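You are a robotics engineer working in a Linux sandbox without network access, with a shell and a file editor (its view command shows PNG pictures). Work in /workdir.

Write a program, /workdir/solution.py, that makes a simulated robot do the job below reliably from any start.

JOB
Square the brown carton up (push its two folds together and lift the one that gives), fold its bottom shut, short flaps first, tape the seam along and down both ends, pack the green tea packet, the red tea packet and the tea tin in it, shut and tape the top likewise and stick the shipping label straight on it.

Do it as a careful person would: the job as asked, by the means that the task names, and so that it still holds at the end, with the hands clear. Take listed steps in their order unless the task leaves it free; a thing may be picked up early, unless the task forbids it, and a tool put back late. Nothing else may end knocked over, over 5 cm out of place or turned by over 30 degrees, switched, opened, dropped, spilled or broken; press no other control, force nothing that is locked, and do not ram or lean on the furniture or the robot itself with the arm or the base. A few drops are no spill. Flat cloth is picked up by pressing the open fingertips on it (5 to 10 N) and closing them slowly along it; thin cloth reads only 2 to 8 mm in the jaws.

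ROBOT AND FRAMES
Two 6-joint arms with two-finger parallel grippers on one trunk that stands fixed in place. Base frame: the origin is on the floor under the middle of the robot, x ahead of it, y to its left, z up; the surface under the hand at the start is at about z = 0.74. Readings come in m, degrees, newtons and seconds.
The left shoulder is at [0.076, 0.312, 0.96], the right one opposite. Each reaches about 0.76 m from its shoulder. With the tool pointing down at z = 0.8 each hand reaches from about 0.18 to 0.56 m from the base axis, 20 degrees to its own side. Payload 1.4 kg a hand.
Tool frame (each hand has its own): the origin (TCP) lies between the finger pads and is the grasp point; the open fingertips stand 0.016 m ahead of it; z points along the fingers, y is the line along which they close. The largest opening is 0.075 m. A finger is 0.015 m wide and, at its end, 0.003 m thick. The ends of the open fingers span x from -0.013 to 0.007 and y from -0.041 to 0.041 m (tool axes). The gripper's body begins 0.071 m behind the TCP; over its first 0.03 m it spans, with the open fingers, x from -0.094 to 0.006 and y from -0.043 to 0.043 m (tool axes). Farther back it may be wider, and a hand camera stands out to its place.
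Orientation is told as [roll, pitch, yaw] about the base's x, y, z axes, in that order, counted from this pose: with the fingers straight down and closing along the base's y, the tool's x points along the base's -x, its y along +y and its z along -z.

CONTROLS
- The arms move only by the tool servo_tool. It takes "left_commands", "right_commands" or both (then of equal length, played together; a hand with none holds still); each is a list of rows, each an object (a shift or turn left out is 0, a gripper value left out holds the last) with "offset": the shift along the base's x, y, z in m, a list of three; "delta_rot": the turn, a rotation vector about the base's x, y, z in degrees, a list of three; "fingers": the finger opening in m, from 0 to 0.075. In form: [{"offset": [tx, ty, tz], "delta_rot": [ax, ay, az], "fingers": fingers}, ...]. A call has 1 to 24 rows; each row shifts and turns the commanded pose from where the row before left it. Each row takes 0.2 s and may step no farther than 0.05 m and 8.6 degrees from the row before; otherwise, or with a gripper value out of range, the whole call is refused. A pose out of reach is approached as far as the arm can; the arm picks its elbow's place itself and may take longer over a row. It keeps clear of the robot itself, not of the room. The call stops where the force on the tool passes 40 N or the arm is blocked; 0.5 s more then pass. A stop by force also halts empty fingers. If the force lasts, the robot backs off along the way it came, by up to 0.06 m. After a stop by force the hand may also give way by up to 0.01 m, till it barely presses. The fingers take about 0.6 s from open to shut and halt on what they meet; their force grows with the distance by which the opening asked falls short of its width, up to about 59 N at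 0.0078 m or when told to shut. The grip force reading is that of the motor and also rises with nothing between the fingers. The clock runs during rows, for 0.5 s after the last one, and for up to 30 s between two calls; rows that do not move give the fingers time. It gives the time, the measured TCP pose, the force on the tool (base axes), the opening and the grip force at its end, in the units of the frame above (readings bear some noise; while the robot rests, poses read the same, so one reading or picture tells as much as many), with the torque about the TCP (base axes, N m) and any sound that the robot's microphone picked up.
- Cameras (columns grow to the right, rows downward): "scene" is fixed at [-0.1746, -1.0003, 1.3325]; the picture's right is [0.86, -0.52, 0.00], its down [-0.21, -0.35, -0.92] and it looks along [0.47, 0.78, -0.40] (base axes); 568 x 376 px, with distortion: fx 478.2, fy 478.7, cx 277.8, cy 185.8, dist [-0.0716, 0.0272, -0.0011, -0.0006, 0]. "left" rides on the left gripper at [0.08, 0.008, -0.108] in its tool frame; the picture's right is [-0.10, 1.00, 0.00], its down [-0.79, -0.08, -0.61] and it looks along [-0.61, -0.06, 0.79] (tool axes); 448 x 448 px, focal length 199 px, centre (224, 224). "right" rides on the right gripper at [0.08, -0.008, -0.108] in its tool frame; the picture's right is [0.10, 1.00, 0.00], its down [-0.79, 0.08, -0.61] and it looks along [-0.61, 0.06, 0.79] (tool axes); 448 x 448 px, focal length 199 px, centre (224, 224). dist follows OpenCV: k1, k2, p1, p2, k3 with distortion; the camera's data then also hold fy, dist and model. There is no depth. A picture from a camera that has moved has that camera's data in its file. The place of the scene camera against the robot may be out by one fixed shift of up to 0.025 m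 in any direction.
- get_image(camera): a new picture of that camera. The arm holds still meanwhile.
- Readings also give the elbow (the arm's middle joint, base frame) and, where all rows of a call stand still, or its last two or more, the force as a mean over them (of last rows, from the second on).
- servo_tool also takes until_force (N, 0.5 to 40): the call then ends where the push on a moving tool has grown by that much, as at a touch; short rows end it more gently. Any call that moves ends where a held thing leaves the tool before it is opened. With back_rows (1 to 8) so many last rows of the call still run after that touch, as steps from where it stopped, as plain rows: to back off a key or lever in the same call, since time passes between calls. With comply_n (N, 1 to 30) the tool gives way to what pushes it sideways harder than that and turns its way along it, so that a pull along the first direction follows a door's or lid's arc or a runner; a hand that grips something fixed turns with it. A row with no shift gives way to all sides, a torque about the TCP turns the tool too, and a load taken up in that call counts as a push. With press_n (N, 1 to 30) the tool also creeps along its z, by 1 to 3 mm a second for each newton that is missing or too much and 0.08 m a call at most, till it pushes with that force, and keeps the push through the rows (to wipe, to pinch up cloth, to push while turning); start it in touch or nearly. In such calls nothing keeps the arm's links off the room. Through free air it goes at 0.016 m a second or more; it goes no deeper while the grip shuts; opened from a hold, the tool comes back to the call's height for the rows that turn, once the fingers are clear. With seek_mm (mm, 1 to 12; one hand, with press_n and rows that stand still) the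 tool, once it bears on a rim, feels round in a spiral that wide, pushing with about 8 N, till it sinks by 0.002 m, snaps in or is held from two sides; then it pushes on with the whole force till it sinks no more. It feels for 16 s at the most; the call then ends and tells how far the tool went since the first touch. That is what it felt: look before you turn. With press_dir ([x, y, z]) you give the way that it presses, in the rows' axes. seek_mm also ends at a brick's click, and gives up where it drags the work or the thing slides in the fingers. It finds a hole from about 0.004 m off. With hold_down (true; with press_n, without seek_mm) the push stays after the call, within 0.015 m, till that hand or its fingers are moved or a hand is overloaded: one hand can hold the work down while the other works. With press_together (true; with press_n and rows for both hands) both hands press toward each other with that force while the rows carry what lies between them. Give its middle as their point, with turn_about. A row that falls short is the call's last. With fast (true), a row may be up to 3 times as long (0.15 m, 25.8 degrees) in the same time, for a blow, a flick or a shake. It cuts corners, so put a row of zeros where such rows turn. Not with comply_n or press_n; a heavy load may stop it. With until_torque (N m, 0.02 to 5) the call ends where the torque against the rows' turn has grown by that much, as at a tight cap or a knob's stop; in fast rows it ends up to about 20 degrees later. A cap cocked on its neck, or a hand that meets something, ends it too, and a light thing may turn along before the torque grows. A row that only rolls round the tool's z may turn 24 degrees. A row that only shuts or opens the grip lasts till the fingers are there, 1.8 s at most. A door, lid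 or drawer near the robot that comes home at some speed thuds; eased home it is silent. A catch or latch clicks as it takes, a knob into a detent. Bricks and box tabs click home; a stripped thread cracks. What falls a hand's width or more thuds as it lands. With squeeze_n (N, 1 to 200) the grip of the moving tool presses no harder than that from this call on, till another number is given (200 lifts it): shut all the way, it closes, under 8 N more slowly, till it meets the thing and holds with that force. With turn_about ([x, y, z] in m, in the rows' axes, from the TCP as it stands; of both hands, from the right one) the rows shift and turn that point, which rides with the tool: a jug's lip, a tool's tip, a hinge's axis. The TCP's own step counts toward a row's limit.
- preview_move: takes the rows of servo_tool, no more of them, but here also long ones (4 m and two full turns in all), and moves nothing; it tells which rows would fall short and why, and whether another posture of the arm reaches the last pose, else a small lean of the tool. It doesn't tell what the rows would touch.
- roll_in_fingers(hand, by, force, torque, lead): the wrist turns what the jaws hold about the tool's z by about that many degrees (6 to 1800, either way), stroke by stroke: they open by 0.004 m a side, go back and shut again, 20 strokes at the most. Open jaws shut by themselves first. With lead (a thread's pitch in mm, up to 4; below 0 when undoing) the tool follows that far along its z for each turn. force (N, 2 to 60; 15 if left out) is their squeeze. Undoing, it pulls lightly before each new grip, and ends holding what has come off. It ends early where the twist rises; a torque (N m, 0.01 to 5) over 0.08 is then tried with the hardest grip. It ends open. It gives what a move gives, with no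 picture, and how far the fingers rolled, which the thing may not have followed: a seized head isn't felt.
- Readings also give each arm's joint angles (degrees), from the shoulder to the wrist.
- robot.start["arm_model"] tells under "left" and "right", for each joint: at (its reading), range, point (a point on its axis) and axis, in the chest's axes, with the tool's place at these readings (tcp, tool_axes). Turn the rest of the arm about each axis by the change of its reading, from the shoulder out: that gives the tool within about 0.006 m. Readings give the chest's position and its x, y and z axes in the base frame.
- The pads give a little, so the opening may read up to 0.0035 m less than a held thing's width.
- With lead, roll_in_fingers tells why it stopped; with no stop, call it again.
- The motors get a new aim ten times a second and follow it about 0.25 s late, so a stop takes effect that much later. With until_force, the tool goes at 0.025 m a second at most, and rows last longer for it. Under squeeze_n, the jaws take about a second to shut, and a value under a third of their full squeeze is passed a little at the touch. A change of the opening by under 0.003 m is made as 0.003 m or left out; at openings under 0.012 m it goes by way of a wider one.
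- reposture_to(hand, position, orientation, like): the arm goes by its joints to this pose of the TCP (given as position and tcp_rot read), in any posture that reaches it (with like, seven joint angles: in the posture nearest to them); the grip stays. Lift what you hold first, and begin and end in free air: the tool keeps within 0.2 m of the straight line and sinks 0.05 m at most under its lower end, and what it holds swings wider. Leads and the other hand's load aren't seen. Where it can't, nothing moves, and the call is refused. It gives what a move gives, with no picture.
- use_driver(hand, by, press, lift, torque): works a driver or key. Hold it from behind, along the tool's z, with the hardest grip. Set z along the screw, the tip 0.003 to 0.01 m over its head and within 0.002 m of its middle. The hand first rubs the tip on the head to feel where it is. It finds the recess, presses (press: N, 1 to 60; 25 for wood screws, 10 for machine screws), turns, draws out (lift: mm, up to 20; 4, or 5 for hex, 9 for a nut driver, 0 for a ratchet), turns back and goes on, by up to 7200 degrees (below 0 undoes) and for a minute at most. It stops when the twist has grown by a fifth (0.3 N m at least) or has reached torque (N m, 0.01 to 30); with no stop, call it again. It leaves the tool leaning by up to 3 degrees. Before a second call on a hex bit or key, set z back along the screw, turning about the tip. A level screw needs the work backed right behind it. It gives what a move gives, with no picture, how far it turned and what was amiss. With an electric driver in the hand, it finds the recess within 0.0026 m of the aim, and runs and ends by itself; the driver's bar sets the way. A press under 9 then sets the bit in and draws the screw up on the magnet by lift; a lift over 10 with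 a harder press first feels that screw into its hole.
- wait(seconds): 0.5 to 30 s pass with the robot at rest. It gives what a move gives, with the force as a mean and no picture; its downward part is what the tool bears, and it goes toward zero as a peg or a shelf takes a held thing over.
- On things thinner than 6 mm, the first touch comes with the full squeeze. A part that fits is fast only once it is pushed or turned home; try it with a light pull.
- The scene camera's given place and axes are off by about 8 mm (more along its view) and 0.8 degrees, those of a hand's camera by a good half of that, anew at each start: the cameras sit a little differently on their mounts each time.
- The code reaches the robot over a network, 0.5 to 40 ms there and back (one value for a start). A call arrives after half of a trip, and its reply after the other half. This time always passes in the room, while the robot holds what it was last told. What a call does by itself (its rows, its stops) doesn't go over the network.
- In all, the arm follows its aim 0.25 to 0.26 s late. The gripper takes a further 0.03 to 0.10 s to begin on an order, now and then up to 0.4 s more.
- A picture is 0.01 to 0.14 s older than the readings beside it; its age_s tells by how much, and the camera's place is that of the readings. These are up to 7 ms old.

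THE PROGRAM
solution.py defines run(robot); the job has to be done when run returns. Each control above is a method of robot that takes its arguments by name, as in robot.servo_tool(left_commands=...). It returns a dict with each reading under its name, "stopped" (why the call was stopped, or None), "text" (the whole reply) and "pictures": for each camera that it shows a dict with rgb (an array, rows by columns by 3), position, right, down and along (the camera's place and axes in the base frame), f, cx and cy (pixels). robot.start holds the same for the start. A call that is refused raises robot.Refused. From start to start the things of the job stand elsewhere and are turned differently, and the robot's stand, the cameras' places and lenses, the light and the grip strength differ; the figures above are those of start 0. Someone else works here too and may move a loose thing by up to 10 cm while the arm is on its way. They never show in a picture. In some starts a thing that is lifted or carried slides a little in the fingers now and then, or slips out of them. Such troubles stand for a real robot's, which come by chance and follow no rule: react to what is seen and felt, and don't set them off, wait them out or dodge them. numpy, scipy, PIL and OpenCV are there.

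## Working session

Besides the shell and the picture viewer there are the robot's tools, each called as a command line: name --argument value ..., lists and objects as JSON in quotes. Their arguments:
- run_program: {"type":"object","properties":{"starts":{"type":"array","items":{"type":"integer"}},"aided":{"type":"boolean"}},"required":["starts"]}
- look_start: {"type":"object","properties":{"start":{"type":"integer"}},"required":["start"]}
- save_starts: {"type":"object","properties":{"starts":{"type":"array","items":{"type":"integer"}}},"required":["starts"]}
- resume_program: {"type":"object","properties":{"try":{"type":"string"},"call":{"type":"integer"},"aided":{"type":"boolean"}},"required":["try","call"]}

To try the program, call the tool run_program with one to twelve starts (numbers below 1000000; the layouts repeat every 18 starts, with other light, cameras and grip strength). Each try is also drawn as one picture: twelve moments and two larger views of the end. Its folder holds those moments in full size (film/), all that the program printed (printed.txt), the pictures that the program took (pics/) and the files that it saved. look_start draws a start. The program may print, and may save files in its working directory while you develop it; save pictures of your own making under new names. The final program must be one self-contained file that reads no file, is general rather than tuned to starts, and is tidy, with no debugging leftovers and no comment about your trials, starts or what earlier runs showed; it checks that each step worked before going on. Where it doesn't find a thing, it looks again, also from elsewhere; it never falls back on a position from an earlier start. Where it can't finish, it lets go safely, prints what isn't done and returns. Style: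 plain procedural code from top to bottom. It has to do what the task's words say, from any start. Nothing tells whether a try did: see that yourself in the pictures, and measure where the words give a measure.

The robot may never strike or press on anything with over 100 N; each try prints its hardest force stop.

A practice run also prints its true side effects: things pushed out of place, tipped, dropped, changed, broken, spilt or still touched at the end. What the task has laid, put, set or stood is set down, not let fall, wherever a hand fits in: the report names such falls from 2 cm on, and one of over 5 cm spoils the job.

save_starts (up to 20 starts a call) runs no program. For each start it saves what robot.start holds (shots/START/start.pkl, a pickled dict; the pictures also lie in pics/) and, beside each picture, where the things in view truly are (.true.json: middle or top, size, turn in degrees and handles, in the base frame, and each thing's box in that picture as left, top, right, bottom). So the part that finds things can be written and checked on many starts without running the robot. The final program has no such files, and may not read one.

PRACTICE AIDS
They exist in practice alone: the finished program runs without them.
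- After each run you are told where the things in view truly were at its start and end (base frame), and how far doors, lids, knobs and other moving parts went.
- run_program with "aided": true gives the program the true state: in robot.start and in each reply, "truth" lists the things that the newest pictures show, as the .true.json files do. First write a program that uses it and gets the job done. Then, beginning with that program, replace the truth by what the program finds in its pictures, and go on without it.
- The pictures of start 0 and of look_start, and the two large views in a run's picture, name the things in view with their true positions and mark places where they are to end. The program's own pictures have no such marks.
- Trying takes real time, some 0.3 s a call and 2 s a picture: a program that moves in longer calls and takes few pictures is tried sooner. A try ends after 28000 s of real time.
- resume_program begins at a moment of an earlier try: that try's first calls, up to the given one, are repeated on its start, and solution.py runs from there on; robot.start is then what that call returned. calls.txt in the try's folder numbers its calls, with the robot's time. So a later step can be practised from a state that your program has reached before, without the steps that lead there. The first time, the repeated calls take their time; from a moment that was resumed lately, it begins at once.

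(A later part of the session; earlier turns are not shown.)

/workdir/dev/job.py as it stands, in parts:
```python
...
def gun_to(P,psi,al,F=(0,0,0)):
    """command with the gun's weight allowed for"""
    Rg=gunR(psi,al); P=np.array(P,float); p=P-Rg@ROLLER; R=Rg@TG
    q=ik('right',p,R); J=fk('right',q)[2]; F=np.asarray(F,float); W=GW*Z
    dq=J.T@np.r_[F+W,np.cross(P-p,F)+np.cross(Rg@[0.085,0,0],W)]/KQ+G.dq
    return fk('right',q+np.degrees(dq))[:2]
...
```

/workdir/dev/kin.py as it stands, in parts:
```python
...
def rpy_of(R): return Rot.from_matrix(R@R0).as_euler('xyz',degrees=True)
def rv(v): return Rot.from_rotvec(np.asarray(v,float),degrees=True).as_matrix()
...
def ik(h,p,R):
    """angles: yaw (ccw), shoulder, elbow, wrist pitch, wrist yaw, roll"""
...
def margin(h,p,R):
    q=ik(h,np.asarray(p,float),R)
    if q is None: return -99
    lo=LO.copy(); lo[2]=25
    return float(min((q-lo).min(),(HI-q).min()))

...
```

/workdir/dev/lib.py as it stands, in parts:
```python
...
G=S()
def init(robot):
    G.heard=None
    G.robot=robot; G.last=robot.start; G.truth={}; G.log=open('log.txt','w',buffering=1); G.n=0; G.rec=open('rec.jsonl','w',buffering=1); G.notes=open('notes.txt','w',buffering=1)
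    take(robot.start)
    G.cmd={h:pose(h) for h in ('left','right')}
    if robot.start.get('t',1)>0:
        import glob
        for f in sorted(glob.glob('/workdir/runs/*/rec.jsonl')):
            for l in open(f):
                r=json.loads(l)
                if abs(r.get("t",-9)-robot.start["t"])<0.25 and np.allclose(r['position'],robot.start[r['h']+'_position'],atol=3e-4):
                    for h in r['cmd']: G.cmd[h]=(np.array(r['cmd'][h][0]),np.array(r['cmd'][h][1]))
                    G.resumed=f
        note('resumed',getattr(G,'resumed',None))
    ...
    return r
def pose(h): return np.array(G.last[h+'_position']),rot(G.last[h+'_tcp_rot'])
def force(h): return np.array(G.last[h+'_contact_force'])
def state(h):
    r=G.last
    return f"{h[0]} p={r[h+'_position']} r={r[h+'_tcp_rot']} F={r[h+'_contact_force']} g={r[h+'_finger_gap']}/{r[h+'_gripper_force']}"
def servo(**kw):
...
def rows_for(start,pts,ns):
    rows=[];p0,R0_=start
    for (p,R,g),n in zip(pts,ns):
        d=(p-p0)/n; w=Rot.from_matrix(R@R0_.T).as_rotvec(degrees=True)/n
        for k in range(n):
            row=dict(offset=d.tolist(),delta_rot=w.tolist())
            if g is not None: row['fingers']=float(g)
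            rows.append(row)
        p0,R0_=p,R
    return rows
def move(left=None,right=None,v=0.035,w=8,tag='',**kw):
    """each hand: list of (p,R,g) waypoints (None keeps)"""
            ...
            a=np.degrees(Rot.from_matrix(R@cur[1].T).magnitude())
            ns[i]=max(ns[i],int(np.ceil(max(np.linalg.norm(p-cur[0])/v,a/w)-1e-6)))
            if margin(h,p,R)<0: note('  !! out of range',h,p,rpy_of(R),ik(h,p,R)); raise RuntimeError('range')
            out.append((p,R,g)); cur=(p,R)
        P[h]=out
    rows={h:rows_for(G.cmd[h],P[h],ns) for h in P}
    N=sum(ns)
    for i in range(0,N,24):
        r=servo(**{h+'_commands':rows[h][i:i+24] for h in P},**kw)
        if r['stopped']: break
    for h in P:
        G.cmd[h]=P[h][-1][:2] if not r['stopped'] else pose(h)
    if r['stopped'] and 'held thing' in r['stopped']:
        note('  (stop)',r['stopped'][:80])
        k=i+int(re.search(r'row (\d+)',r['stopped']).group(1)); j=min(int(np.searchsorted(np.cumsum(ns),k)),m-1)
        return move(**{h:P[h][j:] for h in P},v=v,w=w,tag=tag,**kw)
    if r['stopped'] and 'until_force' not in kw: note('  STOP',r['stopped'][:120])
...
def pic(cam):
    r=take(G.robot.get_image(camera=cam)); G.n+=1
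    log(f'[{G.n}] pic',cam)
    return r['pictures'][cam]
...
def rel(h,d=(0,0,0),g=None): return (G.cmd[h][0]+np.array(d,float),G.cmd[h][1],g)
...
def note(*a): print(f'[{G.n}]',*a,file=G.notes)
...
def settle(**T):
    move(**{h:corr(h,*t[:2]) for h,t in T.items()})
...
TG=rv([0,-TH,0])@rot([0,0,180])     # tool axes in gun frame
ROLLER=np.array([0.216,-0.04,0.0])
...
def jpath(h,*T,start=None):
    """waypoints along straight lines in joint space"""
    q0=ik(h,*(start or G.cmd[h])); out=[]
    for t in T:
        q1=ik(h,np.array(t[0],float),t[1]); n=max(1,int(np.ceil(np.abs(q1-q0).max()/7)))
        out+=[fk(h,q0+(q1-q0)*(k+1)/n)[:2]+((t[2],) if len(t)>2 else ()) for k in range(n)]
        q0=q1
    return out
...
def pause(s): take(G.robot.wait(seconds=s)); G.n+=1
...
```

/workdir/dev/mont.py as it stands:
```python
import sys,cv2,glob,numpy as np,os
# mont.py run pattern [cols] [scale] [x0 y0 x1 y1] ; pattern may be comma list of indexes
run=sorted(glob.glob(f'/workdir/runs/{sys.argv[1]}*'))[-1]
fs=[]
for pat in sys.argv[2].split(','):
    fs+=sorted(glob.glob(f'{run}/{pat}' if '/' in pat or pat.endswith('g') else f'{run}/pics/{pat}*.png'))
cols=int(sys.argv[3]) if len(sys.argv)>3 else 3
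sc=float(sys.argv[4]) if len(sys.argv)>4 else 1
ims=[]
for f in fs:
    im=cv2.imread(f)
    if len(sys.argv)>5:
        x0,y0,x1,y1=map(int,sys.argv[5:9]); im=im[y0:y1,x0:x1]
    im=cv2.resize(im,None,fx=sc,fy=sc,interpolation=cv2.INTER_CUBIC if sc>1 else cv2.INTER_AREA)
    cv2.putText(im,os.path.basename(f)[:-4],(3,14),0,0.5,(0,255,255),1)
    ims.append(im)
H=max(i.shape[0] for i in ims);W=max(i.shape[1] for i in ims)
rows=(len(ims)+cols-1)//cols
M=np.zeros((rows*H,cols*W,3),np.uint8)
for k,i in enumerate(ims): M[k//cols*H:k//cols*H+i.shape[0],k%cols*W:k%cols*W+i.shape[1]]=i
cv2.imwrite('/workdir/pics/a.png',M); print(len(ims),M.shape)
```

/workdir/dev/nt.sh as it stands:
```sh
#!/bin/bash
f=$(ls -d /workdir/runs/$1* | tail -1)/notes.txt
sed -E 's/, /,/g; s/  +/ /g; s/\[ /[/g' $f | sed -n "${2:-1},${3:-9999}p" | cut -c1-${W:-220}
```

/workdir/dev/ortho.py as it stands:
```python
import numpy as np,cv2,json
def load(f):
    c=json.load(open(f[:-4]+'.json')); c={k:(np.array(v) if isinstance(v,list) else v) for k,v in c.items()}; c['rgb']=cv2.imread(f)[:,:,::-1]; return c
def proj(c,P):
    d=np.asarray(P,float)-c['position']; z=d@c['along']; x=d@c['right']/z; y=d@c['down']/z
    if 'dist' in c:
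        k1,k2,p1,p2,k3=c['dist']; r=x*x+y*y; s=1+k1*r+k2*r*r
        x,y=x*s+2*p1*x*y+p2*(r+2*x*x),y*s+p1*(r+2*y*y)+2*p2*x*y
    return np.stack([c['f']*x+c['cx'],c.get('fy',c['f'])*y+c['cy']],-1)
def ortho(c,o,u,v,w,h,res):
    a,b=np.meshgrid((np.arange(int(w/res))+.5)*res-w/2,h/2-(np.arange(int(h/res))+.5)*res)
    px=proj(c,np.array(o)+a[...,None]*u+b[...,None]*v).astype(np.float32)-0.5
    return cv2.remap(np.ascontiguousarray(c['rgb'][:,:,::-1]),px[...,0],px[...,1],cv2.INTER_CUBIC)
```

resume_program --try "027_start0" --call 111 --aided true

```text
start 0: the program crashed; ended at 269 s after 13 calls; force stops 0; side effects: order carton back bottom is still touched; order carton front bottom is still touched; order gun is still touched; picture: runs/028_start0/film.png
truly, at the start (base frame, m): brown carton middle [0.43, -0.141, 0.742], turned -91.0 degrees; tea packet middle [0.379, 0.246, 0.768], turned -91.0 degrees; brown carton inside top [0.385, -0.141, 0.818], turned -91.0 degrees; tea packet middle [0.376, 0.084, 0.768], turned -91.0 degrees; tea tin middle [0.378, 0.165, 0.768], turned -91.0 degrees; shipping label middle [0.548, 0.162, 0.823], turned -91.0 degrees; brown carton left bottom flap middle [0.345, -0.11, 0.748], turned to 0.0 degrees (shut 90.0, open 0.0); brown carton front bottom flap middle [0.341, -0.14, 0.742], turned to 0.0 degrees (shut 90.0, open 0.0); brown carton left wall middle [0.43, -0.111, 0.748], turned to 2.0 degrees (shut 90.0, open 0.0); brown carton back bottom flap middle [0.339, -0.29, 0.751], turned to 0.0 degrees (shut 90.0, open 0.0); brown carton left top flap middle [0.515, -0.112, 0.748], turned to 0.0 degrees (shut 90.0, open 0.0); brown carton back wall middle [0.427, -0.291, 0.751], turned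 to 178.0 degrees (shut 90.0, open 0.0); brown carton right bottom flap middle [0.342, -0.32, 0.744], turned to -0.0 degrees (shut 90.0, open 0.0); brown carton front top flap middle [0.519, -0.143, 0.742], turned to 0.0 degrees (shut 90.0, open 0.0); brown carton right wall middle [0.427, -0.321, 0.744], turned to 2.0 degrees (shut 90.0, open 0.0); brown carton back top flap middle [0.516, -0.292, 0.751], turned to 0.0 degrees (shut 90.0, open 0.0)
truly, at the end (base frame, m): brown carton middle [0.351, -0.188, 0.866], turned -68.0 degrees; tea packet middle [0.379, 0.246, 0.768], turned -91.0 degrees; brown carton inside top [0.422, -0.159, 0.911], turned -68.0 degrees; tea packet middle [0.377, 0.084, 0.768], turned -91.0 degrees; tea tin middle [0.378, 0.165, 0.768], turned -91.0 degrees; shipping label middle [0.548, 0.162, 0.823], turned -91.0 degrees; brown carton left bottom flap middle [0.396, -0.098, 0.913], turned to 90.0 degrees (shut 90.0, open 0.0); brown carton back bottom flap middle [0.459, -0.148, 0.917], turned to 89.6 degrees (shut 90.0, open 0.0); brown carton front bottom flap middle [0.386, -0.174, 0.917], turned to 90.3 degrees (shut 90.0, open 0.0); red tape gun middle [0.485, -0.499, 0.912], turned 23.0 degrees; brown carton right bottom flap middle [0.449, -0.224, 0.913], turned to 90.0 degrees (shut 90.0, open 0.0); parts board middle [0.501, -0.509, 0.744], turned -81.0 degrees; brown carton front top flap middle [0.351, -0.188, 0.778], turned to 1.1 degrees (shut 90.0, open 0.0); brown carton right wall middle [0.463, -0.26, 0.866], turned to 88.4 degrees (shut 90.0, open 0.0); brown carton right top flap middle [0.462, -0.26, 0.781], turned to 0.0 degrees (shut 90.0, open 0.0); parts board middle [0.478, 0.163, 0.744], turned -91.0 degrees
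truly, parts that move: brown carton left bottom flap turns from 90 (shut) to 0 (open) degrees: 0 at the start, 0 to 90 on the way, 90 at the end; brown carton front bottom flap turns from 90 (shut) to 0 (open) degrees: 0 at the start, 0 to 90.3 on the way, 90.3 at the end; brown carton left wall turns from 90 (shut) to 0 (open) degrees: 2 at the start, 2 to 2 on the way, 2 at the end; brown carton back bottom flap turns from 90 (shut) to 0 (open) degrees: 0 at the start, 0 to 89.6 on the way, 89.6 at the end; brown carton left top flap turns from 90 (shut) to 0 (open) degrees: 0 at the start, 0 to 0 on the way, 0 at the end; brown carton back wall turns from 90 (shut) to 0 (open) degrees: 178 at the start, 90.1 to 178 on the way, 91.6 at the end; brown carton right bottom flap turns from 90 (shut) to 0 (open) degrees: -0 at the start, -0 to 90 on the way, 90 at the end; brown carton front top flap turns from 90 (shut) to 0 (open) degrees: 0 at the start, 0 to 1.2 on the way, 1.1 at the end
AttributeError: 'NoneType' object has no attribute 'radians'

The above exception was the direct cause of the following exception:

Traceback (most recent call last):
  File "solution.py", line 10, in run
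    stroke1(c,a)
    ~~~~~~~^^^^^
  File "/workdir/dev/job.py", line 185, in stroke1
    move(right=jpath('right',gun_to(c-0.25*a+0.17*Z+0.1*f,psi,85),gun_to(P,psi,90))); gun_settle(c-0.15*a,psi,al0)
                             ~~~~~~^^^^^^^^^^^^^^^^^^^^^^^^^^^^^^
  File "/workdir/dev/job.py", line 165, in gun_to
    q=ik('right',p,R); J=fk('right',q)[2]; F=np.asarray(F,float); W=GW*Z
                         ~~^^^^^^^^^^^
  File "/workdir/dev/kin.py", line 45, in fk
    a,q2,q3,q4,q5,q6=np.radians(q)
                     ~~~~~~~~~~^^^
TypeError: loop of ufunc does not support argument 0 of type NoneType which has no callable radians method
```

```bash
cd /workdir; dev/nt.sh 028 | sed -E 's/r=\[[^]]*\] F/F/g; s/lbf.*rbf=[0-9]*//'; python3 dev/mont.py 028 '*_scene,*_left' 4 1.6 170 30 450 290
```

```text
[0] resumed /workdir/runs/027_start0/rec.jsonl
[8] roller=[0.6426 -0.4746 0.9061] al=113.2 lean=87.6 F=[-0.2 -0.6 -6.3] T=[0.488,-0.501,0.911],4
[12] held l tip=[0.4022 -0.1012 0.921 ] F=[-3 7 23] r tip=[0.4351 -0.5345 0.8993] F=[2 -1 -6]
[12] box [0.423 -0.161 0.866] yaw 22 up bbf=90 fbf=90 ftf=1  th 88.4
2 (416, 1792, 3)
```

View /workdir/pics/a.png

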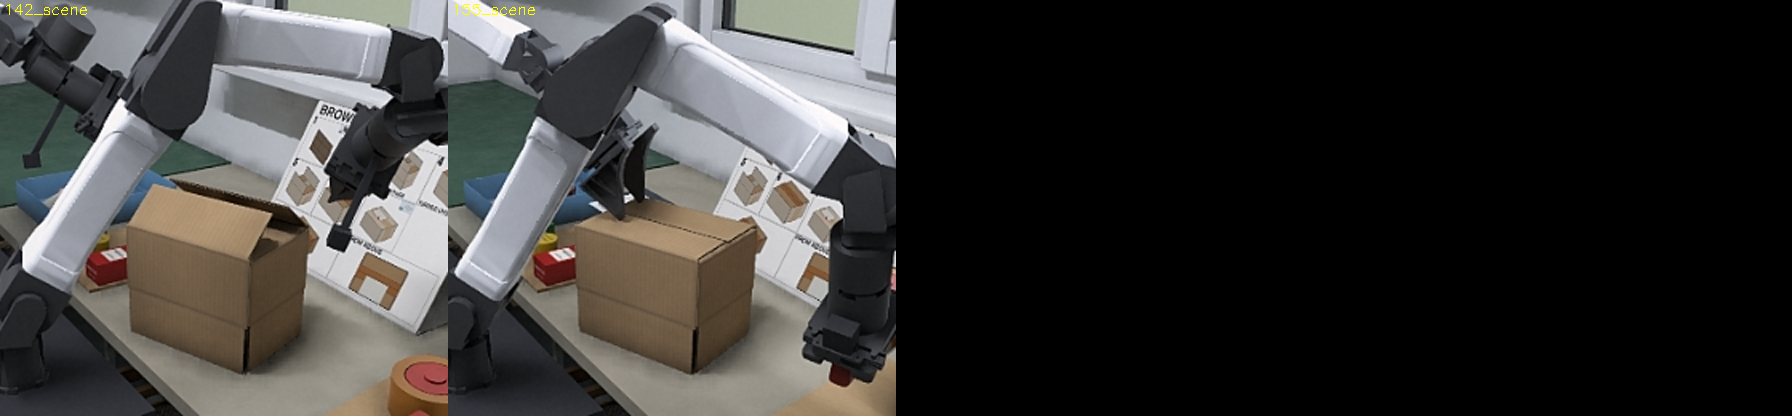

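```bash
cd /workdir; cat > dev/dry.py <<'E'
# dry.py run call cx cy cz psi : ideal robot, checks the ranges only
import sys,glob,json,os,runpy; sys.path.insert(0,'/workdir/dev')
import lib,job
from lib import *
run=sorted(glob.glob(f'/workdir/runs/{sys.argv[1]}*'))[-1]
t=float([l.split()[1] for l in open(run+'/calls.txt') if l.split()[0]==sys.argv[2]][0])
recs=[json.loads(l) for l in open(run+'/rec.jsonl')]; rec=[r for r in recs if r['t']<=t+0.06][-1]
c=np.array(list(map(float,sys.argv[3:6]))); a=rv([0,0,float(sys.argv[6])])@X
class R:
    def __init__(s): s.P={h:[np.array(v[0]),np.array(v[1])] for h,v in rec['cmd'].items()}; s.t=0; s.low={}; s.start=s.rep()
    def rep(s):
        r=dict(t=s.t,stopped=None,text='heard: rip' if 0 else '',pictures=dict(scene=None,left=None,right=None))
        for h,(p,Rm) in s.P.items():
            r.update({h+'_position':p.round(4).tolist(),h+'_tcp_rot':rpy_of(Rm).tolist(),h+'_contact_force':[0,0,0],h+'_wrist_torque':[0,0,0],h+'_joint angles':[0]*7,h+'_finger_gap':0,h+'_gripper_force':0})
        return r
    def servo_tool(s,**k):
        for h in s.P:
            m=99
            for row in k.get(h+'_commands',[]):
                s.P[h][0]=s.P[h][0]+row['offset']; s.P[h][1]=rv(row['delta_rot'])@s.P[h][1]; m=min(m,margin(h,*s.P[h]))
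            if m<8: print('call',G.n+1,h,'margin',round(m),s.P[h][0].round(3),ik(h,*s.P[h]))
        s.t+=0.5+0.2*max(len(k.get(h+'_commands',[])) for h in s.P); return s.rep()
    def get_image(s,camera): return s.rep()
    def wait(s,seconds): s.t+=seconds; return s.rep()
lib.true_box=job.true_box=lambda:(c,np.column_stack([a,np.cross(-Z,a),-Z]),90)
os.chdir('/tmp'); r=R(); runpy.run_path('/workdir/solution.py')['run'](r); print('ok',G.n,'calls',round(r.t),'s')
E
cat >> dev/job.py <<'E'
def gun_path(P,psi,al,n=6):
    p0,R0_=G.cmd['right']; p1,R1=gun_to(P,psi,al); o=TG.T@ROLLER
    w=Rot.from_matrix(R1@R0_.T).as_rotvec(degrees=True); W=[]
    for k in np.linspace(0,1,n+1)[1:]:
        R=rv(k*w)@R0_; W.append(((p0+R0_@o)*(1-k)+(p1+R1@o)*k-R@o,R))
    return W
E
sed -i "s/    move(right=jpath('right',gun_to(c-0.25\*a+0.17\*Z+0.1\*f,psi,85),gun_to(P,psi,90))); gun_settle/    move(right=gun_path(P-0.07*Z,psi,90)); gun_settle/" dev/job.py
sed -i '/fetch_gun/d; /hold_flaps/d' solution.py; sed -i '0,/    c,a,f=standing()$/{//d}' solution.py; cat solution.py; python3 dev/dry.py 028 123 0.423 -0.161 0.866 112
```

```text
import sys; sys.path.insert(0,'/workdir/dev')
from job import *
def run(robot):
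    init(robot)
    c,a,f=standing(); psi=np.degrees(np.arctan2(a[1],a[0]))
    G.dq=np.radians([0.1,0.3,-0.1,-1.5,-1.0,0.0])
    stroke1(c,a)
    move(left=[rel('left',[0,0,0.02]),rel('left',0.04*a+0.05*Z)],v=0.01); boxnote('left off')
    move(left=jpath('left',(np.array([0.3,0.45,1.05]),rot([0,-40,20])))); boxnote('left away'); pic('scene')
    c=c-0.012*f
    for s,al in ((0.01,65),(0.04,55),(0.07,45),(0.1,35)):
        move(right=gun_to(c+s*a+0.06*Z,psi,al,-8*Z),v=0.008); note(s,gunstate()); boxnote()
    pic('scene')
ok 27 calls 40 s
```

resume_program --try "028_start0" --call 123 --aided true

```text
start 0: the program ran to its end; ended at 310 s after 27 calls; force stops 0; side effects: none; picture: runs/029_start0/film.png
truly, at the start (base frame, m): brown carton middle [0.43, -0.141, 0.742], turned -91.0 degrees; tea packet middle [0.379, 0.246, 0.768], turned -91.0 degrees; brown carton inside top [0.385, -0.141, 0.818], turned -91.0 degrees; tea packet middle [0.376, 0.084, 0.768], turned -91.0 degrees; tea tin middle [0.378, 0.165, 0.768], turned -91.0 degrees; shipping label middle [0.548, 0.162, 0.823], turned -91.0 degrees; brown carton left bottom flap middle [0.345, -0.11, 0.748], turned to 0.0 degrees (shut 90.0, open 0.0); brown carton front bottom flap middle [0.341, -0.14, 0.742], turned to 0.0 degrees (shut 90.0, open 0.0); brown carton left wall middle [0.43, -0.111, 0.748], turned to 2.0 degrees (shut 90.0, open 0.0); brown carton back bottom flap middle [0.339, -0.29, 0.751], turned to 0.0 degrees (shut 90.0, open 0.0); brown carton left top flap middle [0.515, -0.112, 0.748], turned to 0.0 degrees (shut 90.0, open 0.0); brown carton back wall middle [0.427, -0.291, 0.751], turned to 178.0 degrees (shut 90.0, open 0.0); brown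 carton right bottom flap middle [0.342, -0.32, 0.744], turned to -0.0 degrees (shut 90.0, open 0.0); brown carton front top flap middle [0.519, -0.143, 0.742], turned to 0.0 degrees (shut 90.0, open 0.0); brown carton right wall middle [0.427, -0.321, 0.744], turned to 2.0 degrees (shut 90.0, open 0.0); brown carton back top flap middle [0.516, -0.292, 0.751], turned to 0.0 degrees (shut 90.0, open 0.0)
truly, at the end (base frame, m): brown carton middle [0.3, -0.051, 0.866], turned -117.0 degrees; tea packet middle [0.379, 0.246, 0.768], turned -91.0 degrees; brown carton inside top [0.369, -0.086, 0.911], turned -117.0 degrees; tea packet middle [0.377, 0.086, 0.768], turned -92.0 degrees; tea tin middle [0.378, 0.165, 0.768], turned -91.0 degrees; shipping label middle [0.548, 0.162, 0.823], turned -91.0 degrees; brown carton front bottom flap middle [0.327, -0.065, 0.94], turned to 53.2 degrees (shut 90.0, open 0.0); brown carton left bottom flap middle [0.398, -0.027, 0.914], turned to 88.7 degrees (shut 90.0, open 0.0); brown carton left wall middle [0.416, 0.006, 0.866], turned to 87.9 degrees (shut 90.0, open 0.0); brown carton back bottom flap middle [0.407, -0.112, 0.94], turned to 52.8 degrees (shut 90.0, open 0.0); brown carton right bottom flap middle [0.337, -0.15, 0.914], turned to 88.6 degrees (shut 90.0, open 0.0); brown carton left top flap middle [0.416, 0.006, 0.782], turned to 1.2 degrees (shut 90.0, open 0.0); brown carton back wall middle [0.434, -0.126, 0.866], turned to 92.1 degrees (shut 90.0, open 0.0); brown carton front top flap middle [0.301, -0.051, 0.778], turned to 0.9 degrees (shut 90.0, open 0.0); brown carton right wall middle [0.319, -0.184, 0.866], turned to 87.9 degrees (shut 90.0, open 0.0); tea towel middle [0.479, 0.396, 0.768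], its own corners [[0.487, 0.495, 0.749], [0.587, 0.453, 0.745], [0.543, 0.396, 0.775], [0.363, 0.404, 0.745]], 17% lying open
truly, parts that move: brown carton left bottom flap turns from 90 (shut) to 0 (open) degrees: 0 at the start, 0 to 90 on the way, 88.7 at the end; brown carton front bottom flap turns from 90 (shut) to 0 (open) degrees: 0 at the start, 0 to 90.3 on the way, 53.2 at the end; brown carton left wall turns from 90 (shut) to 0 (open) degrees: 2 at the start, 2 to 88.3 on the way, 87.9 at the end; brown carton back bottom flap turns from 90 (shut) to 0 (open) degrees: 0 at the start, 0 to 90.3 on the way, 52.8 at the end; brown carton left top flap turns from 90 (shut) to 0 (open) degrees: 0 at the start, 0 to 1.2 on the way, 1.2 at the end; brown carton back wall turns from 90 (shut) to 0 (open) degrees: 178 at the start, 91.7 to 178 on the way, 92.1 at the end; brown carton right bottom flap turns from 90 (shut) to 0 (open) degrees: -0 at the start, -0 to 90 on the way, 88.6 at the end; brown carton front top flap turns from 90 (shut) to 0 (open) degrees: 0 at the start, 0 to 3.9 on the way, 0.9 at the end
```

```bash
cd /workdir; dev/nt.sh 029 | sed -E 's/r=\[[^]]*\] F/F/g; s/lbf.*rbf=[0-9]*//'; python3 dev/mont.py 029 '*_scene,*_left' 3 2 170 30 450 290
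```

```text
[0] resumed None
[4] settled [0.3 0.3 1.2 -1.3 -0.9 0.9] roller=[0.4733 -0.3028 0.8685] al=104.9 lean=-0.9 F=[0.7 -0.7 0.1] T=[0.478,-0.543,0.777],0
[5] 2 roller=[0.4504 -0.2584 0.8749] al=109.7 lean=-0.2 F=[2.8 -2.7 1.2] T=None,None
[6] 5 roller=[0.4345 -0.2301 0.8868] al=115.5 lean=0.0 F=[3.4 -3.7 0.8] T=None,None
[7] 8 roller=[0.4105 -0.201 0.9035] al=122.4 lean=1.2 F=[-2.3 0.2 -0.7] T=None,None
[8] 11 roller=[0.3887 -0.1747 0.923 ] al=129.2 lean=2.3 F=[2.3 -2. 0.6] T=None,None
[9] 0.02 roller=[0.4125 -0.2025 0.9225] al=122.1 lean=0.8 F=[0.5 2. -2.6] T=None,None
[10] 0.04 roller=[0.4302 -0.2234 0.9341] al=117.0 lean=-0.4 F=[-3.4 2.8 -2.6] T=None,None
[11] 0.054 roller=[0.4537 -0.2543 0.9306] al=105.3 lean=-1.1 F=[0.6 0.3 -2.2] T=None,None
[13] -0.125 roller=[0.4669 -0.2733 0.9362] al=95.9 lean=-1.7 F=[2.2 -2.1 3. ] T=None,None
[14] -0.11 roller=[0.4569 -0.2639 0.9265] al=85.6 lean=-0.4 F=[2.3 -1.3 1.6] T=None,None
[15] -0.08 roller=[0.4306 -0.2347 0.9136] al=76.6 lean=2.1 F=[4. 0.5 2.5] T=None,None
[16] -0.05 roller=[0.4223 -0.2117 0.9139] al=75.6 lean=2.1 F=[2.6 0.6 1.2] T=None,None
[17] -0.02 roller=[0.4115 -0.1833 0.9138] al=75.6 lean=2.0 F=[0.3 0.2 1. ] T=None,None
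[17] box [0.424 -0.16 0.866] yaw 22 up bbf=90 fbf=90  th 88.3
[20] left off box [0.405 -0.122 0.889] yaw 25 up [0.11 -0.25 -0.96] bbf=61 fbf=75 ftf=4  th 88.0
[21] left away box [0.367 -0.089 0.866] yaw -27 up bbf=53 fbf=53  th 87.9
[23] 0.01 roller=[0.3916 -0.1497 0.906 ] al=67.1 lean=2.7 F=[-1.7 -2.6 -2.6] T=None,None
[23] box [0.367 -0.089 0.866] yaw -27 up bbf=53 btf=1 fbf=53  th 87.9
[24] 0.04 roller=[0.3826 -0.1096 0.9035] al=59.0 lean=1.2 F=[-1. -3.3 -1.7] T=None,None
[24] box [0.367 -0.089 0.866] yaw -27 up bbf=53 btf=1 fbf=53 ftf=1  th 87.9
[25] 0.07 roller=[0.3744 -0.0734 0.8983] al=51.2 lean=-0.1 F=[-1.3 -4.1 -1.4] T=None,None
[25] box [0.367 -0.089 0.866] yaw -27 up bbf=53 fbf=53 ftf=1  th 87.9
[26] 0.1 roller=[0.3661 -0.037 0.8893] al=43.3 lean=-0.8 F=[-0.1 -4.5 -1.2] T=None,None
[26] box [0.367 -0.089 0.866] yaw -27 up bbf=53 fbf=53 ftf=1  th 87.9
6 (1040, 1680, 3)
```

View /workdir/pics/a.png

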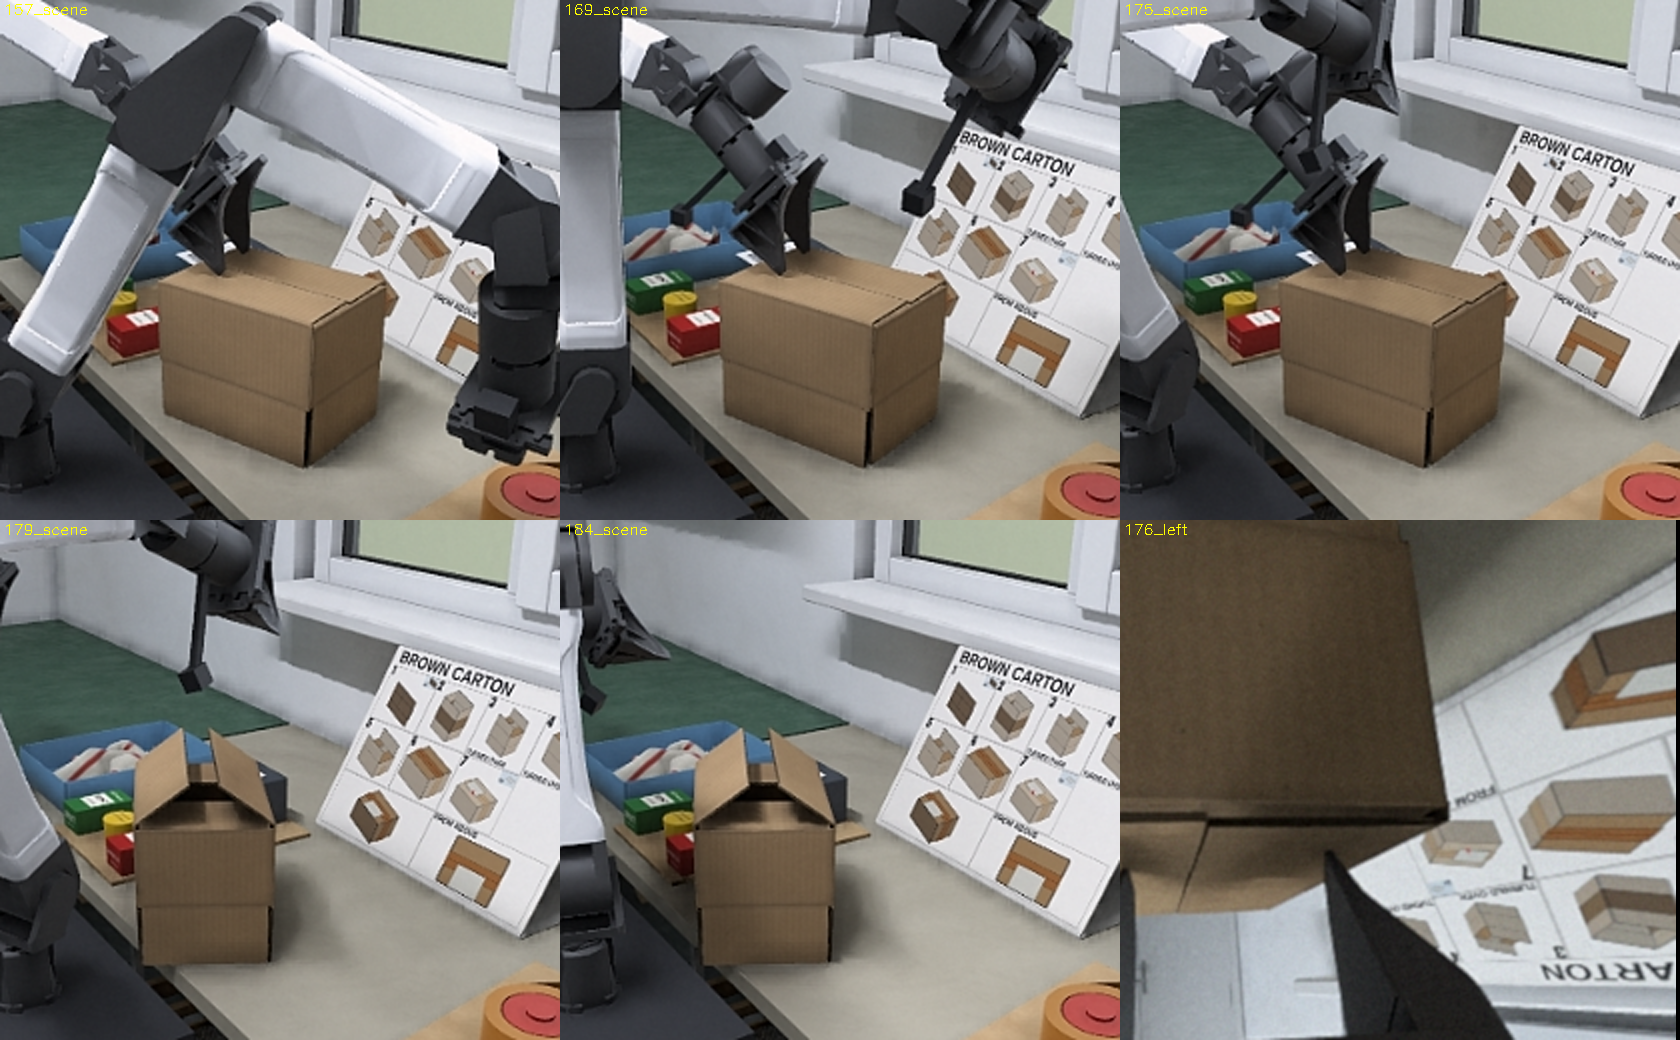

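```bash
cd /workdir; grep -v pic runs/029_start0/log.txt | head -2 | cut -c1-260; grep -v pic runs/028_start0/log.txt | sed -n '4,12p' | cut -c1-200; sed -n '112,126p' runs/029_start0/calls.txt | tr '\n' ';'; echo; sed -n '112,126p' runs/028_start0/calls.txt | tr '\n' ';'; ls runs/029_start0/film; python3 dev/mont.py 029 'film/0[0-3]*g' 4 0.8
```

```text
[2]  t=273.8 cmd=[ 0.5106 -0.3901  1.1471] r p=[0.5107, -0.394, 1.1498] r=[-6.8, -71.0, 27.7] F=[3.1, -1.4, 3.2] g=0.0/45.0   bbf=90.3 fbf=90.3 lbf=90.0 lw=88.2 rbf=90.0 C=[[0.351, -0.187, 0.866], -68.0, 90]
[3]  t=274.9 cmd=[ 0.5109 -0.3926  1.0762] r p=[0.5078, -0.3958, 1.0742] r=[32.5, -65.7, -7.7] F=[1.0, 0.2, 0.9] g=0.0/45.3   bbf=90.3 fbf=90.3 lbf=90.0 lw=88.2 rbf=90.0 C=[[0.351, -0.187, 0.866], -68.0, 90]
[6]  t=259.2 cmd=[ 0.4383 -0.536   0.7746] r p=[0.4375, -0.5397, 0.7746] r=[1.9, 21.9, -151.7] F=[1.1, -0.6, 2.5] g=0.0218/58.7   bbf=52.1 fbf=53.0 lbf=89.0 rbf=88.5 C=[[0.351, -0.187, 0.866], -68.0, 
[7]  t=259.9 cmd=[ 0.4383 -0.536   0.7746] r p=[0.4376, -0.5397, 0.7746] r=[1.9, 21.9, -151.7] F=[0.6, 0.4, 3.0] g=0.0218/59.0   bbf=52.1 fbf=53.0 lbf=89.0 rbf=88.5 C=[[0.351, -0.187, 0.866], -68.0, 9
[8]  t=262.0 cmd=[ 0.4383 -0.536   0.9246] r p=[0.4326, -0.5385, 0.9137] r=[1.0, 19.8, -152.2] F=[-0.2, -0.6, -6.3] g=0.0218/59.5   bbf=52.1 fbf=53.0 lbf=89.0 rbf=88.5 C=[[0.351, -0.187, 0.866], -68.0
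[9]  t=264.3 cmd=[ 0.3922 -0.0906  1.0115] l p=[0.3942, -0.0893, 1.0147] r=[-0.7, -45.5, -54.4] F=[-3.6, 3.8, -2.7] g=0.0747/0.0   bbf=52.1 fbf=53.0 lbf=89.0 rbf=88.5 C=[[0.351, -0.187, 0.866], -68.0,
[10]  t=265.2 cmd=[ 0.3922 -0.0906  0.9715] l p=[0.3891, -0.084, 0.9729] r=[-0.8, -43.3, -54.5] F=[-0.3, -0.1, 1.5] g=0.0747/0.1   bbf=53.1 fbf=53.0 lbf=89.0 rbf=88.6 C=[[0.351, -0.187, 0.866], -68.0,
[11]  t=266.0 cmd=[ 0.395  -0.0966  0.9703] l p=[0.3927, -0.0915, 0.9731] r=[0.0, -45.3, -55.9] F=[-1.2, 1.7, 1.3] g=0.0747/0.1   bbf=52.8 fbf=53.1 lbf=89.0 rbf=88.4 C=[[0.351, -0.187, 0.866], -68.0, 
[12]  t=268.5 cmd=[ 0.3759 -0.0726  0.8973] l p=[0.3957, -0.092, 0.9324] r=[0.6, -44.7, -55.8] F=[-2.9, 7.1, 23.4] g=0.0744/0.1   bbf=89.6 fbf=90.3 ftf=1.1 lbf=90.0 rbf=90.0 C=[[0.351, -0.188, 0.866],
112 245.2 s get_image;113 250.5 s servo_tool;114 255.8 s servo_tool;115 257.1 s servo_tool;116 257.9 s servo_tool;117 259.2 s servo_tool;118 259.9 s servo_tool;119 262.2 s servo_tool;120 264.3 s servo_tool;121 265.2 s servo_tool;122 265.9 s servo_tool;123 268.5 s servo_tool;124 268.5 s get_image;125 273.8 s servo_tool;126 274.9 s servo_tool;
112 245.2 s get_image;113 250.5 s servo_tool;114 255.8 s servo_tool;115 257.1 s servo_tool;116 257.9 s servo_tool;117 259.2 s servo_tool;118 259.9 s servo_tool;119 262.0 s servo_tool;120 264.3 s servo_tool;121 265.2 s servo_tool;122 266.0 s servo_tool;123 268.5 s servo_tool;124 268.5 s get_image;00_244s.png
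01_257s.png
02_257s.png
03_269s.png
04_284s.png
05_285s.png
06_285s.png
07_293s.png
08_301s.png
09_310s.png
10_310s.png
11_310s.png
4 (320, 2048, 3)
```

View /workdir/pics/a.png

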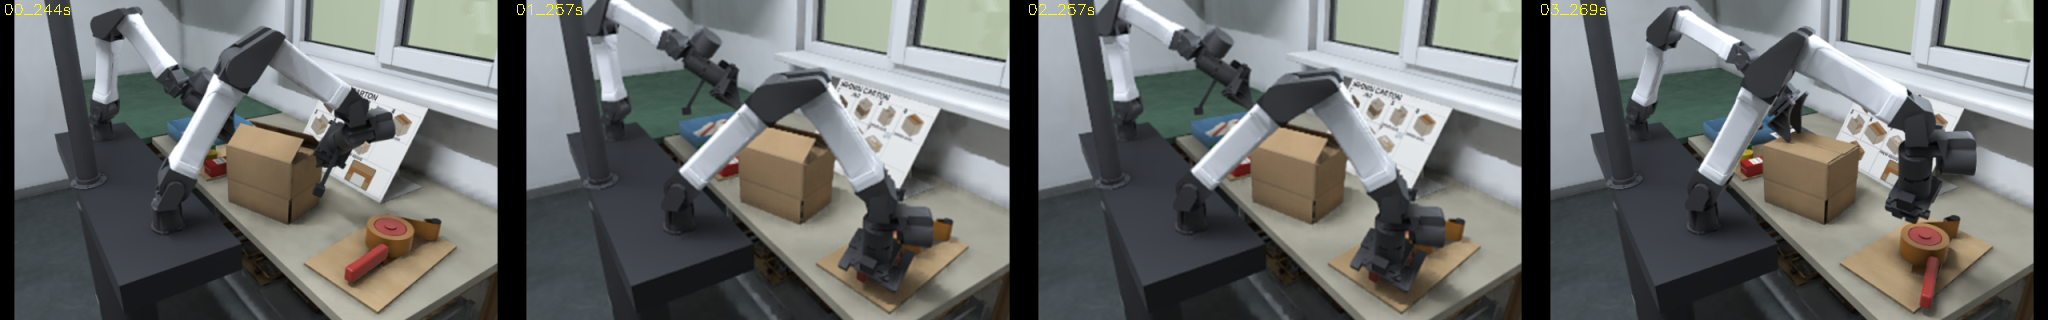

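```bash
cd /workdir; cat > solution.py <<'E'
import sys; sys.path.insert(0,'/workdir/dev')
from job import *
def run(robot):
    init(robot)
    R=rot([0,-38,0]); p=np.array([0.5,-0.5,0.96])-R@[0.08,0,-0.108]
    R=rot([0,5,0]); p=np.array([0.47,-0.5,0.88])
    R=rot([0,-10,-25]); p=np.array([0.54,-0.54,0.86])
    move(right=jpath('right',(p+0.05*Z,R),(p,R))); pic('right'); note(G.truth.get('red tape gun'))
    for off,z,th in ((0.025,0.775,22),(0.04,0.768,22),(0.05,0.768,22),(0.04,0.768,35),(0.025,0.768,22)):
        T=G.truth['red tape gun']; ux=rv([0,0,T['yaw']])@X
        H=np.array(T['handles'][0])+off*ux; H[2]=z
        R=rv([0,0,28])@rv([0,-th,0])@rot([0,0,180])
        move(right=jpath('right',(H+[0,0,0.1],R,0.075)))
        move(right=(H+0.01*Z,R)); settle(right=(H,R)); note(off,z,th,(pose('right')[0]-H).round(4),force('right'))
        move(right=(None,None,0.0)); move(right=(None,None,0.0)); pic('right'); note(G.last['right_finger_gap'],G.last['right_gripper_force'],G.truth['red tape gun']['yaw'])
        R0_=pose('right')[1]
        def tl(): return f"tilt={G.truth['red tape gun']['tilt']} z={G.truth['red tape gun']['centre'][2]} tcpz={pose('right')[0][2]} arm={np.degrees(Rot.from_matrix(pose('right')[1]@R0_.T).magnitude()):.1f} F={force('right')} M={G.last['right_wrist_torque']}"
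        move(right=rel('right',[0,0,0.05]),v=0.01); note(tl()); pause(4); note(tl())
        move(right=[rel('right',[0,0,0.03]),rel('right',[0,0,0]),rel('right',[0,0,0.03]),rel('right',[0,0,0])],v=0.03); note(tl()); pic('scene')
        move(right=rel('right',[0,0,-0.05]),v=0.01); move(right=(None,None,0.075)); move(right=rel('right',[0,0,0.06])); pic('right')
E
```

```text
(no output)
```

run_program --starts '[0]' --aided true

```text
start 0: the program crashed; ended at 0 s after 0 calls; force stops 0; side effects: none; picture: runs/030_start0/film.png
truly, at the start (base frame, m): brown carton middle [0.43, -0.141, 0.742], turned -91.0 degrees; tea packet middle [0.379, 0.246, 0.768], turned -91.0 degrees; brown carton inside top [0.385, -0.141, 0.818], turned -91.0 degrees; tea packet middle [0.376, 0.084, 0.768], turned -91.0 degrees; tea tin middle [0.378, 0.165, 0.768], turned -91.0 degrees; shipping label middle [0.548, 0.162, 0.823], turned -91.0 degrees; brown carton left bottom flap middle [0.345, -0.11, 0.748], turned to 0.0 degrees (shut 90.0, open 0.0); brown carton front bottom flap middle [0.341, -0.14, 0.742], turned to 0.0 degrees (shut 90.0, open 0.0); brown carton left wall middle [0.43, -0.111, 0.748], turned to 2.0 degrees (shut 90.0, open 0.0); brown carton back bottom flap middle [0.339, -0.29, 0.751], turned to 0.0 degrees (shut 90.0, open 0.0); brown carton left top flap middle [0.515, -0.112, 0.748], turned to 0.0 degrees (shut 90.0, open 0.0); brown carton back wall middle [0.427, -0.291, 0.751], turned to 178.0 degrees (shut 90.0, open 0.0); brown carton right bottom flap middle [0.342, -0.32, 0.744], turned to -0.0 degrees (shut 90.0, open 0.0); brown carton front top flap middle [0.519, -0.143, 0.742], turned to 0.0 degrees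 (shut 90.0, open 0.0); brown carton right wall middle [0.427, -0.321, 0.744], turned to 2.0 degrees (shut 90.0, open 0.0); brown carton back top flap middle [0.516, -0.292, 0.751], turned to 0.0 degrees (shut 90.0, open 0.0)
truly, at the end (base frame, m): brown carton middle [0.43, -0.141, 0.742], turned -91.0 degrees; tea packet middle [0.379, 0.246, 0.768], turned -91.0 degrees; brown carton inside top [0.385, -0.141, 0.818], turned -91.0 degrees; tea packet middle [0.376, 0.084, 0.768], turned -91.0 degrees; tea tin middle [0.378, 0.165, 0.768], turned -91.0 degrees; shipping label middle [0.548, 0.162, 0.823], turned -91.0 degrees; brown carton left bottom flap middle [0.345, -0.11, 0.748], turned to 0.0 degrees (shut 90.0, open 0.0); brown carton front bottom flap middle [0.341, -0.14, 0.742], turned to 0.0 degrees (shut 90.0, open 0.0); brown carton left wall middle [0.43, -0.111, 0.748], turned to 2.0 degrees (shut 90.0, open 0.0); brown carton back bottom flap middle [0.339, -0.29, 0.751], turned to 0.0 degrees (shut 90.0, open 0.0); brown carton left top flap middle [0.515, -0.112, 0.748], turned to 0.0 degrees (shut 90.0, open 0.0); brown carton back wall middle [0.427, -0.291, 0.751], turned to 178.0 degrees (shut 90.0, open 0.0); brown carton right bottom flap middle [0.342, -0.32, 0.744], turned to -0.0 degrees (shut 90.0, open 0.0); brown carton front top flap middle [0.519, -0.143, 0.742], turned to 0.0 degrees (shut 90.0, open 0.0); brown carton right wall middle [0.427, -0.321, 0.744], turned to 2.0 degrees (shut 90.0, open 0.0); brown carton back top flap middle [0.516, -0.292, 0.751], turned to 0.0 degrees (shut 90.0, open 0.0)
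truly, parts that move: brown carton left bottom flap turns from 90 (shut) to 0 (open) degrees: 0 at the start, 0 to 0 on the way, 0 at the end; brown carton front bottom flap turns from 90 (shut) to 0 (open) degrees: 0 at the start, 0 to 0 on the way, 0 at the end; brown carton left wall turns from 90 (shut) to 0 (open) degrees: 2 at the start, 2 to 2 on the way, 2 at the end; brown carton back bottom flap turns from 90 (shut) to 0 (open) degrees: 0 at the start, 0 to 0 on the way, 0 at the end; brown carton left top flap turns from 90 (shut) to 0 (open) degrees: 0 at the start, 0 to 0 on the way, 0 at the end; brown carton back wall turns from 90 (shut) to 0 (open) degrees: 178 at the start, 178 to 178 on the way, 178 at the end; brown carton right bottom flap turns from 90 (shut) to 0 (open) degrees: -0 at the start, -0 to -0 on the way, -0 at the end; brown carton front top flap turns from 90 (shut) to 0 (open) degrees: 0 at the start, 0 to 0 on the way, 0 at the end
Traceback (most recent call last):
  File "solution.py", line 8, in run
    move(right=jpath('right',(p+0.05*Z,R),(p,R))); pic('right'); note(G.truth.get('red tape gun'))
               ~~~~~^^^^^^^^^^^^^^^^^^^^^^^^^^^^
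  File "/workdir/dev/lib.py", line 139, in jpath
    q1=ik(h,np.array(t[0],float),t[1]); n=max(1,int(np.ceil(np.abs(q1-q0).max()/7)))
                                                                   ~~^~~
TypeError: unsupported operand type(s) for -: 'NoneType' and 'float'
```

```bash
cd /workdir; W=330 dev/nt.sh 030; python3 - <<'E'
import sys,glob; sys.path.insert(0,'dev')
from ortho import *
f=sorted(glob.glob('runs/030_start0/pics/*_right.png'))[1]
c=load(f); t=np.radians(9); u=np.array([np.cos(t),np.sin(t),0]); v=np.array([-u[1],u[0],0])
ims=[]
for z in (0.79,0.803):
    im=ortho(c,[0.499,-0.506,z],u,v,0.36,0.16,0.0004)
    for k in range(-17,18): cv2.line(im,(450+k*25,0),(450+k*25,12 if k%5 else 25),(255,255,255),1)
    for k in range(-7,8): cv2.line(im,(0,200+k*25),(12 if k%5 else 25,200+k*25),(255,255,255),1)
    ims.append(im)
cv2.imwrite('pics/b.png',np.vstack(ims))
E
python3 dev/mont.py 030 '0[0-9][1-9]_scene,0[1-9]0_scene' 3 2 330 160 568 376; python3 - <<'E'
import cv2,numpy as np
a=cv2.imread('/workdir/pics/a.png');b=cv2.imread('/workdir/pics/b.png')
H=max(a.shape[0],b.shape[0])
p=lambda i:np.pad(i,((0,H-i.shape[0]),(0,0),(0,0)))
cv2.imwrite('/workdir/pics/a.png',np.hstack([p(b),p(a)]))
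E
```

```text
Traceback (most recent call last):
  File "<stdin>", line 3, in <module>
IndexError: list index out of range
Traceback (most recent call last):
  File "/workdir/dev/mont.py", line 17, in <module>
    H=max(i.shape[0] for i in ims);W=max(i.shape[1] for i in ims)
ValueError: max() iterable argument is empty
```

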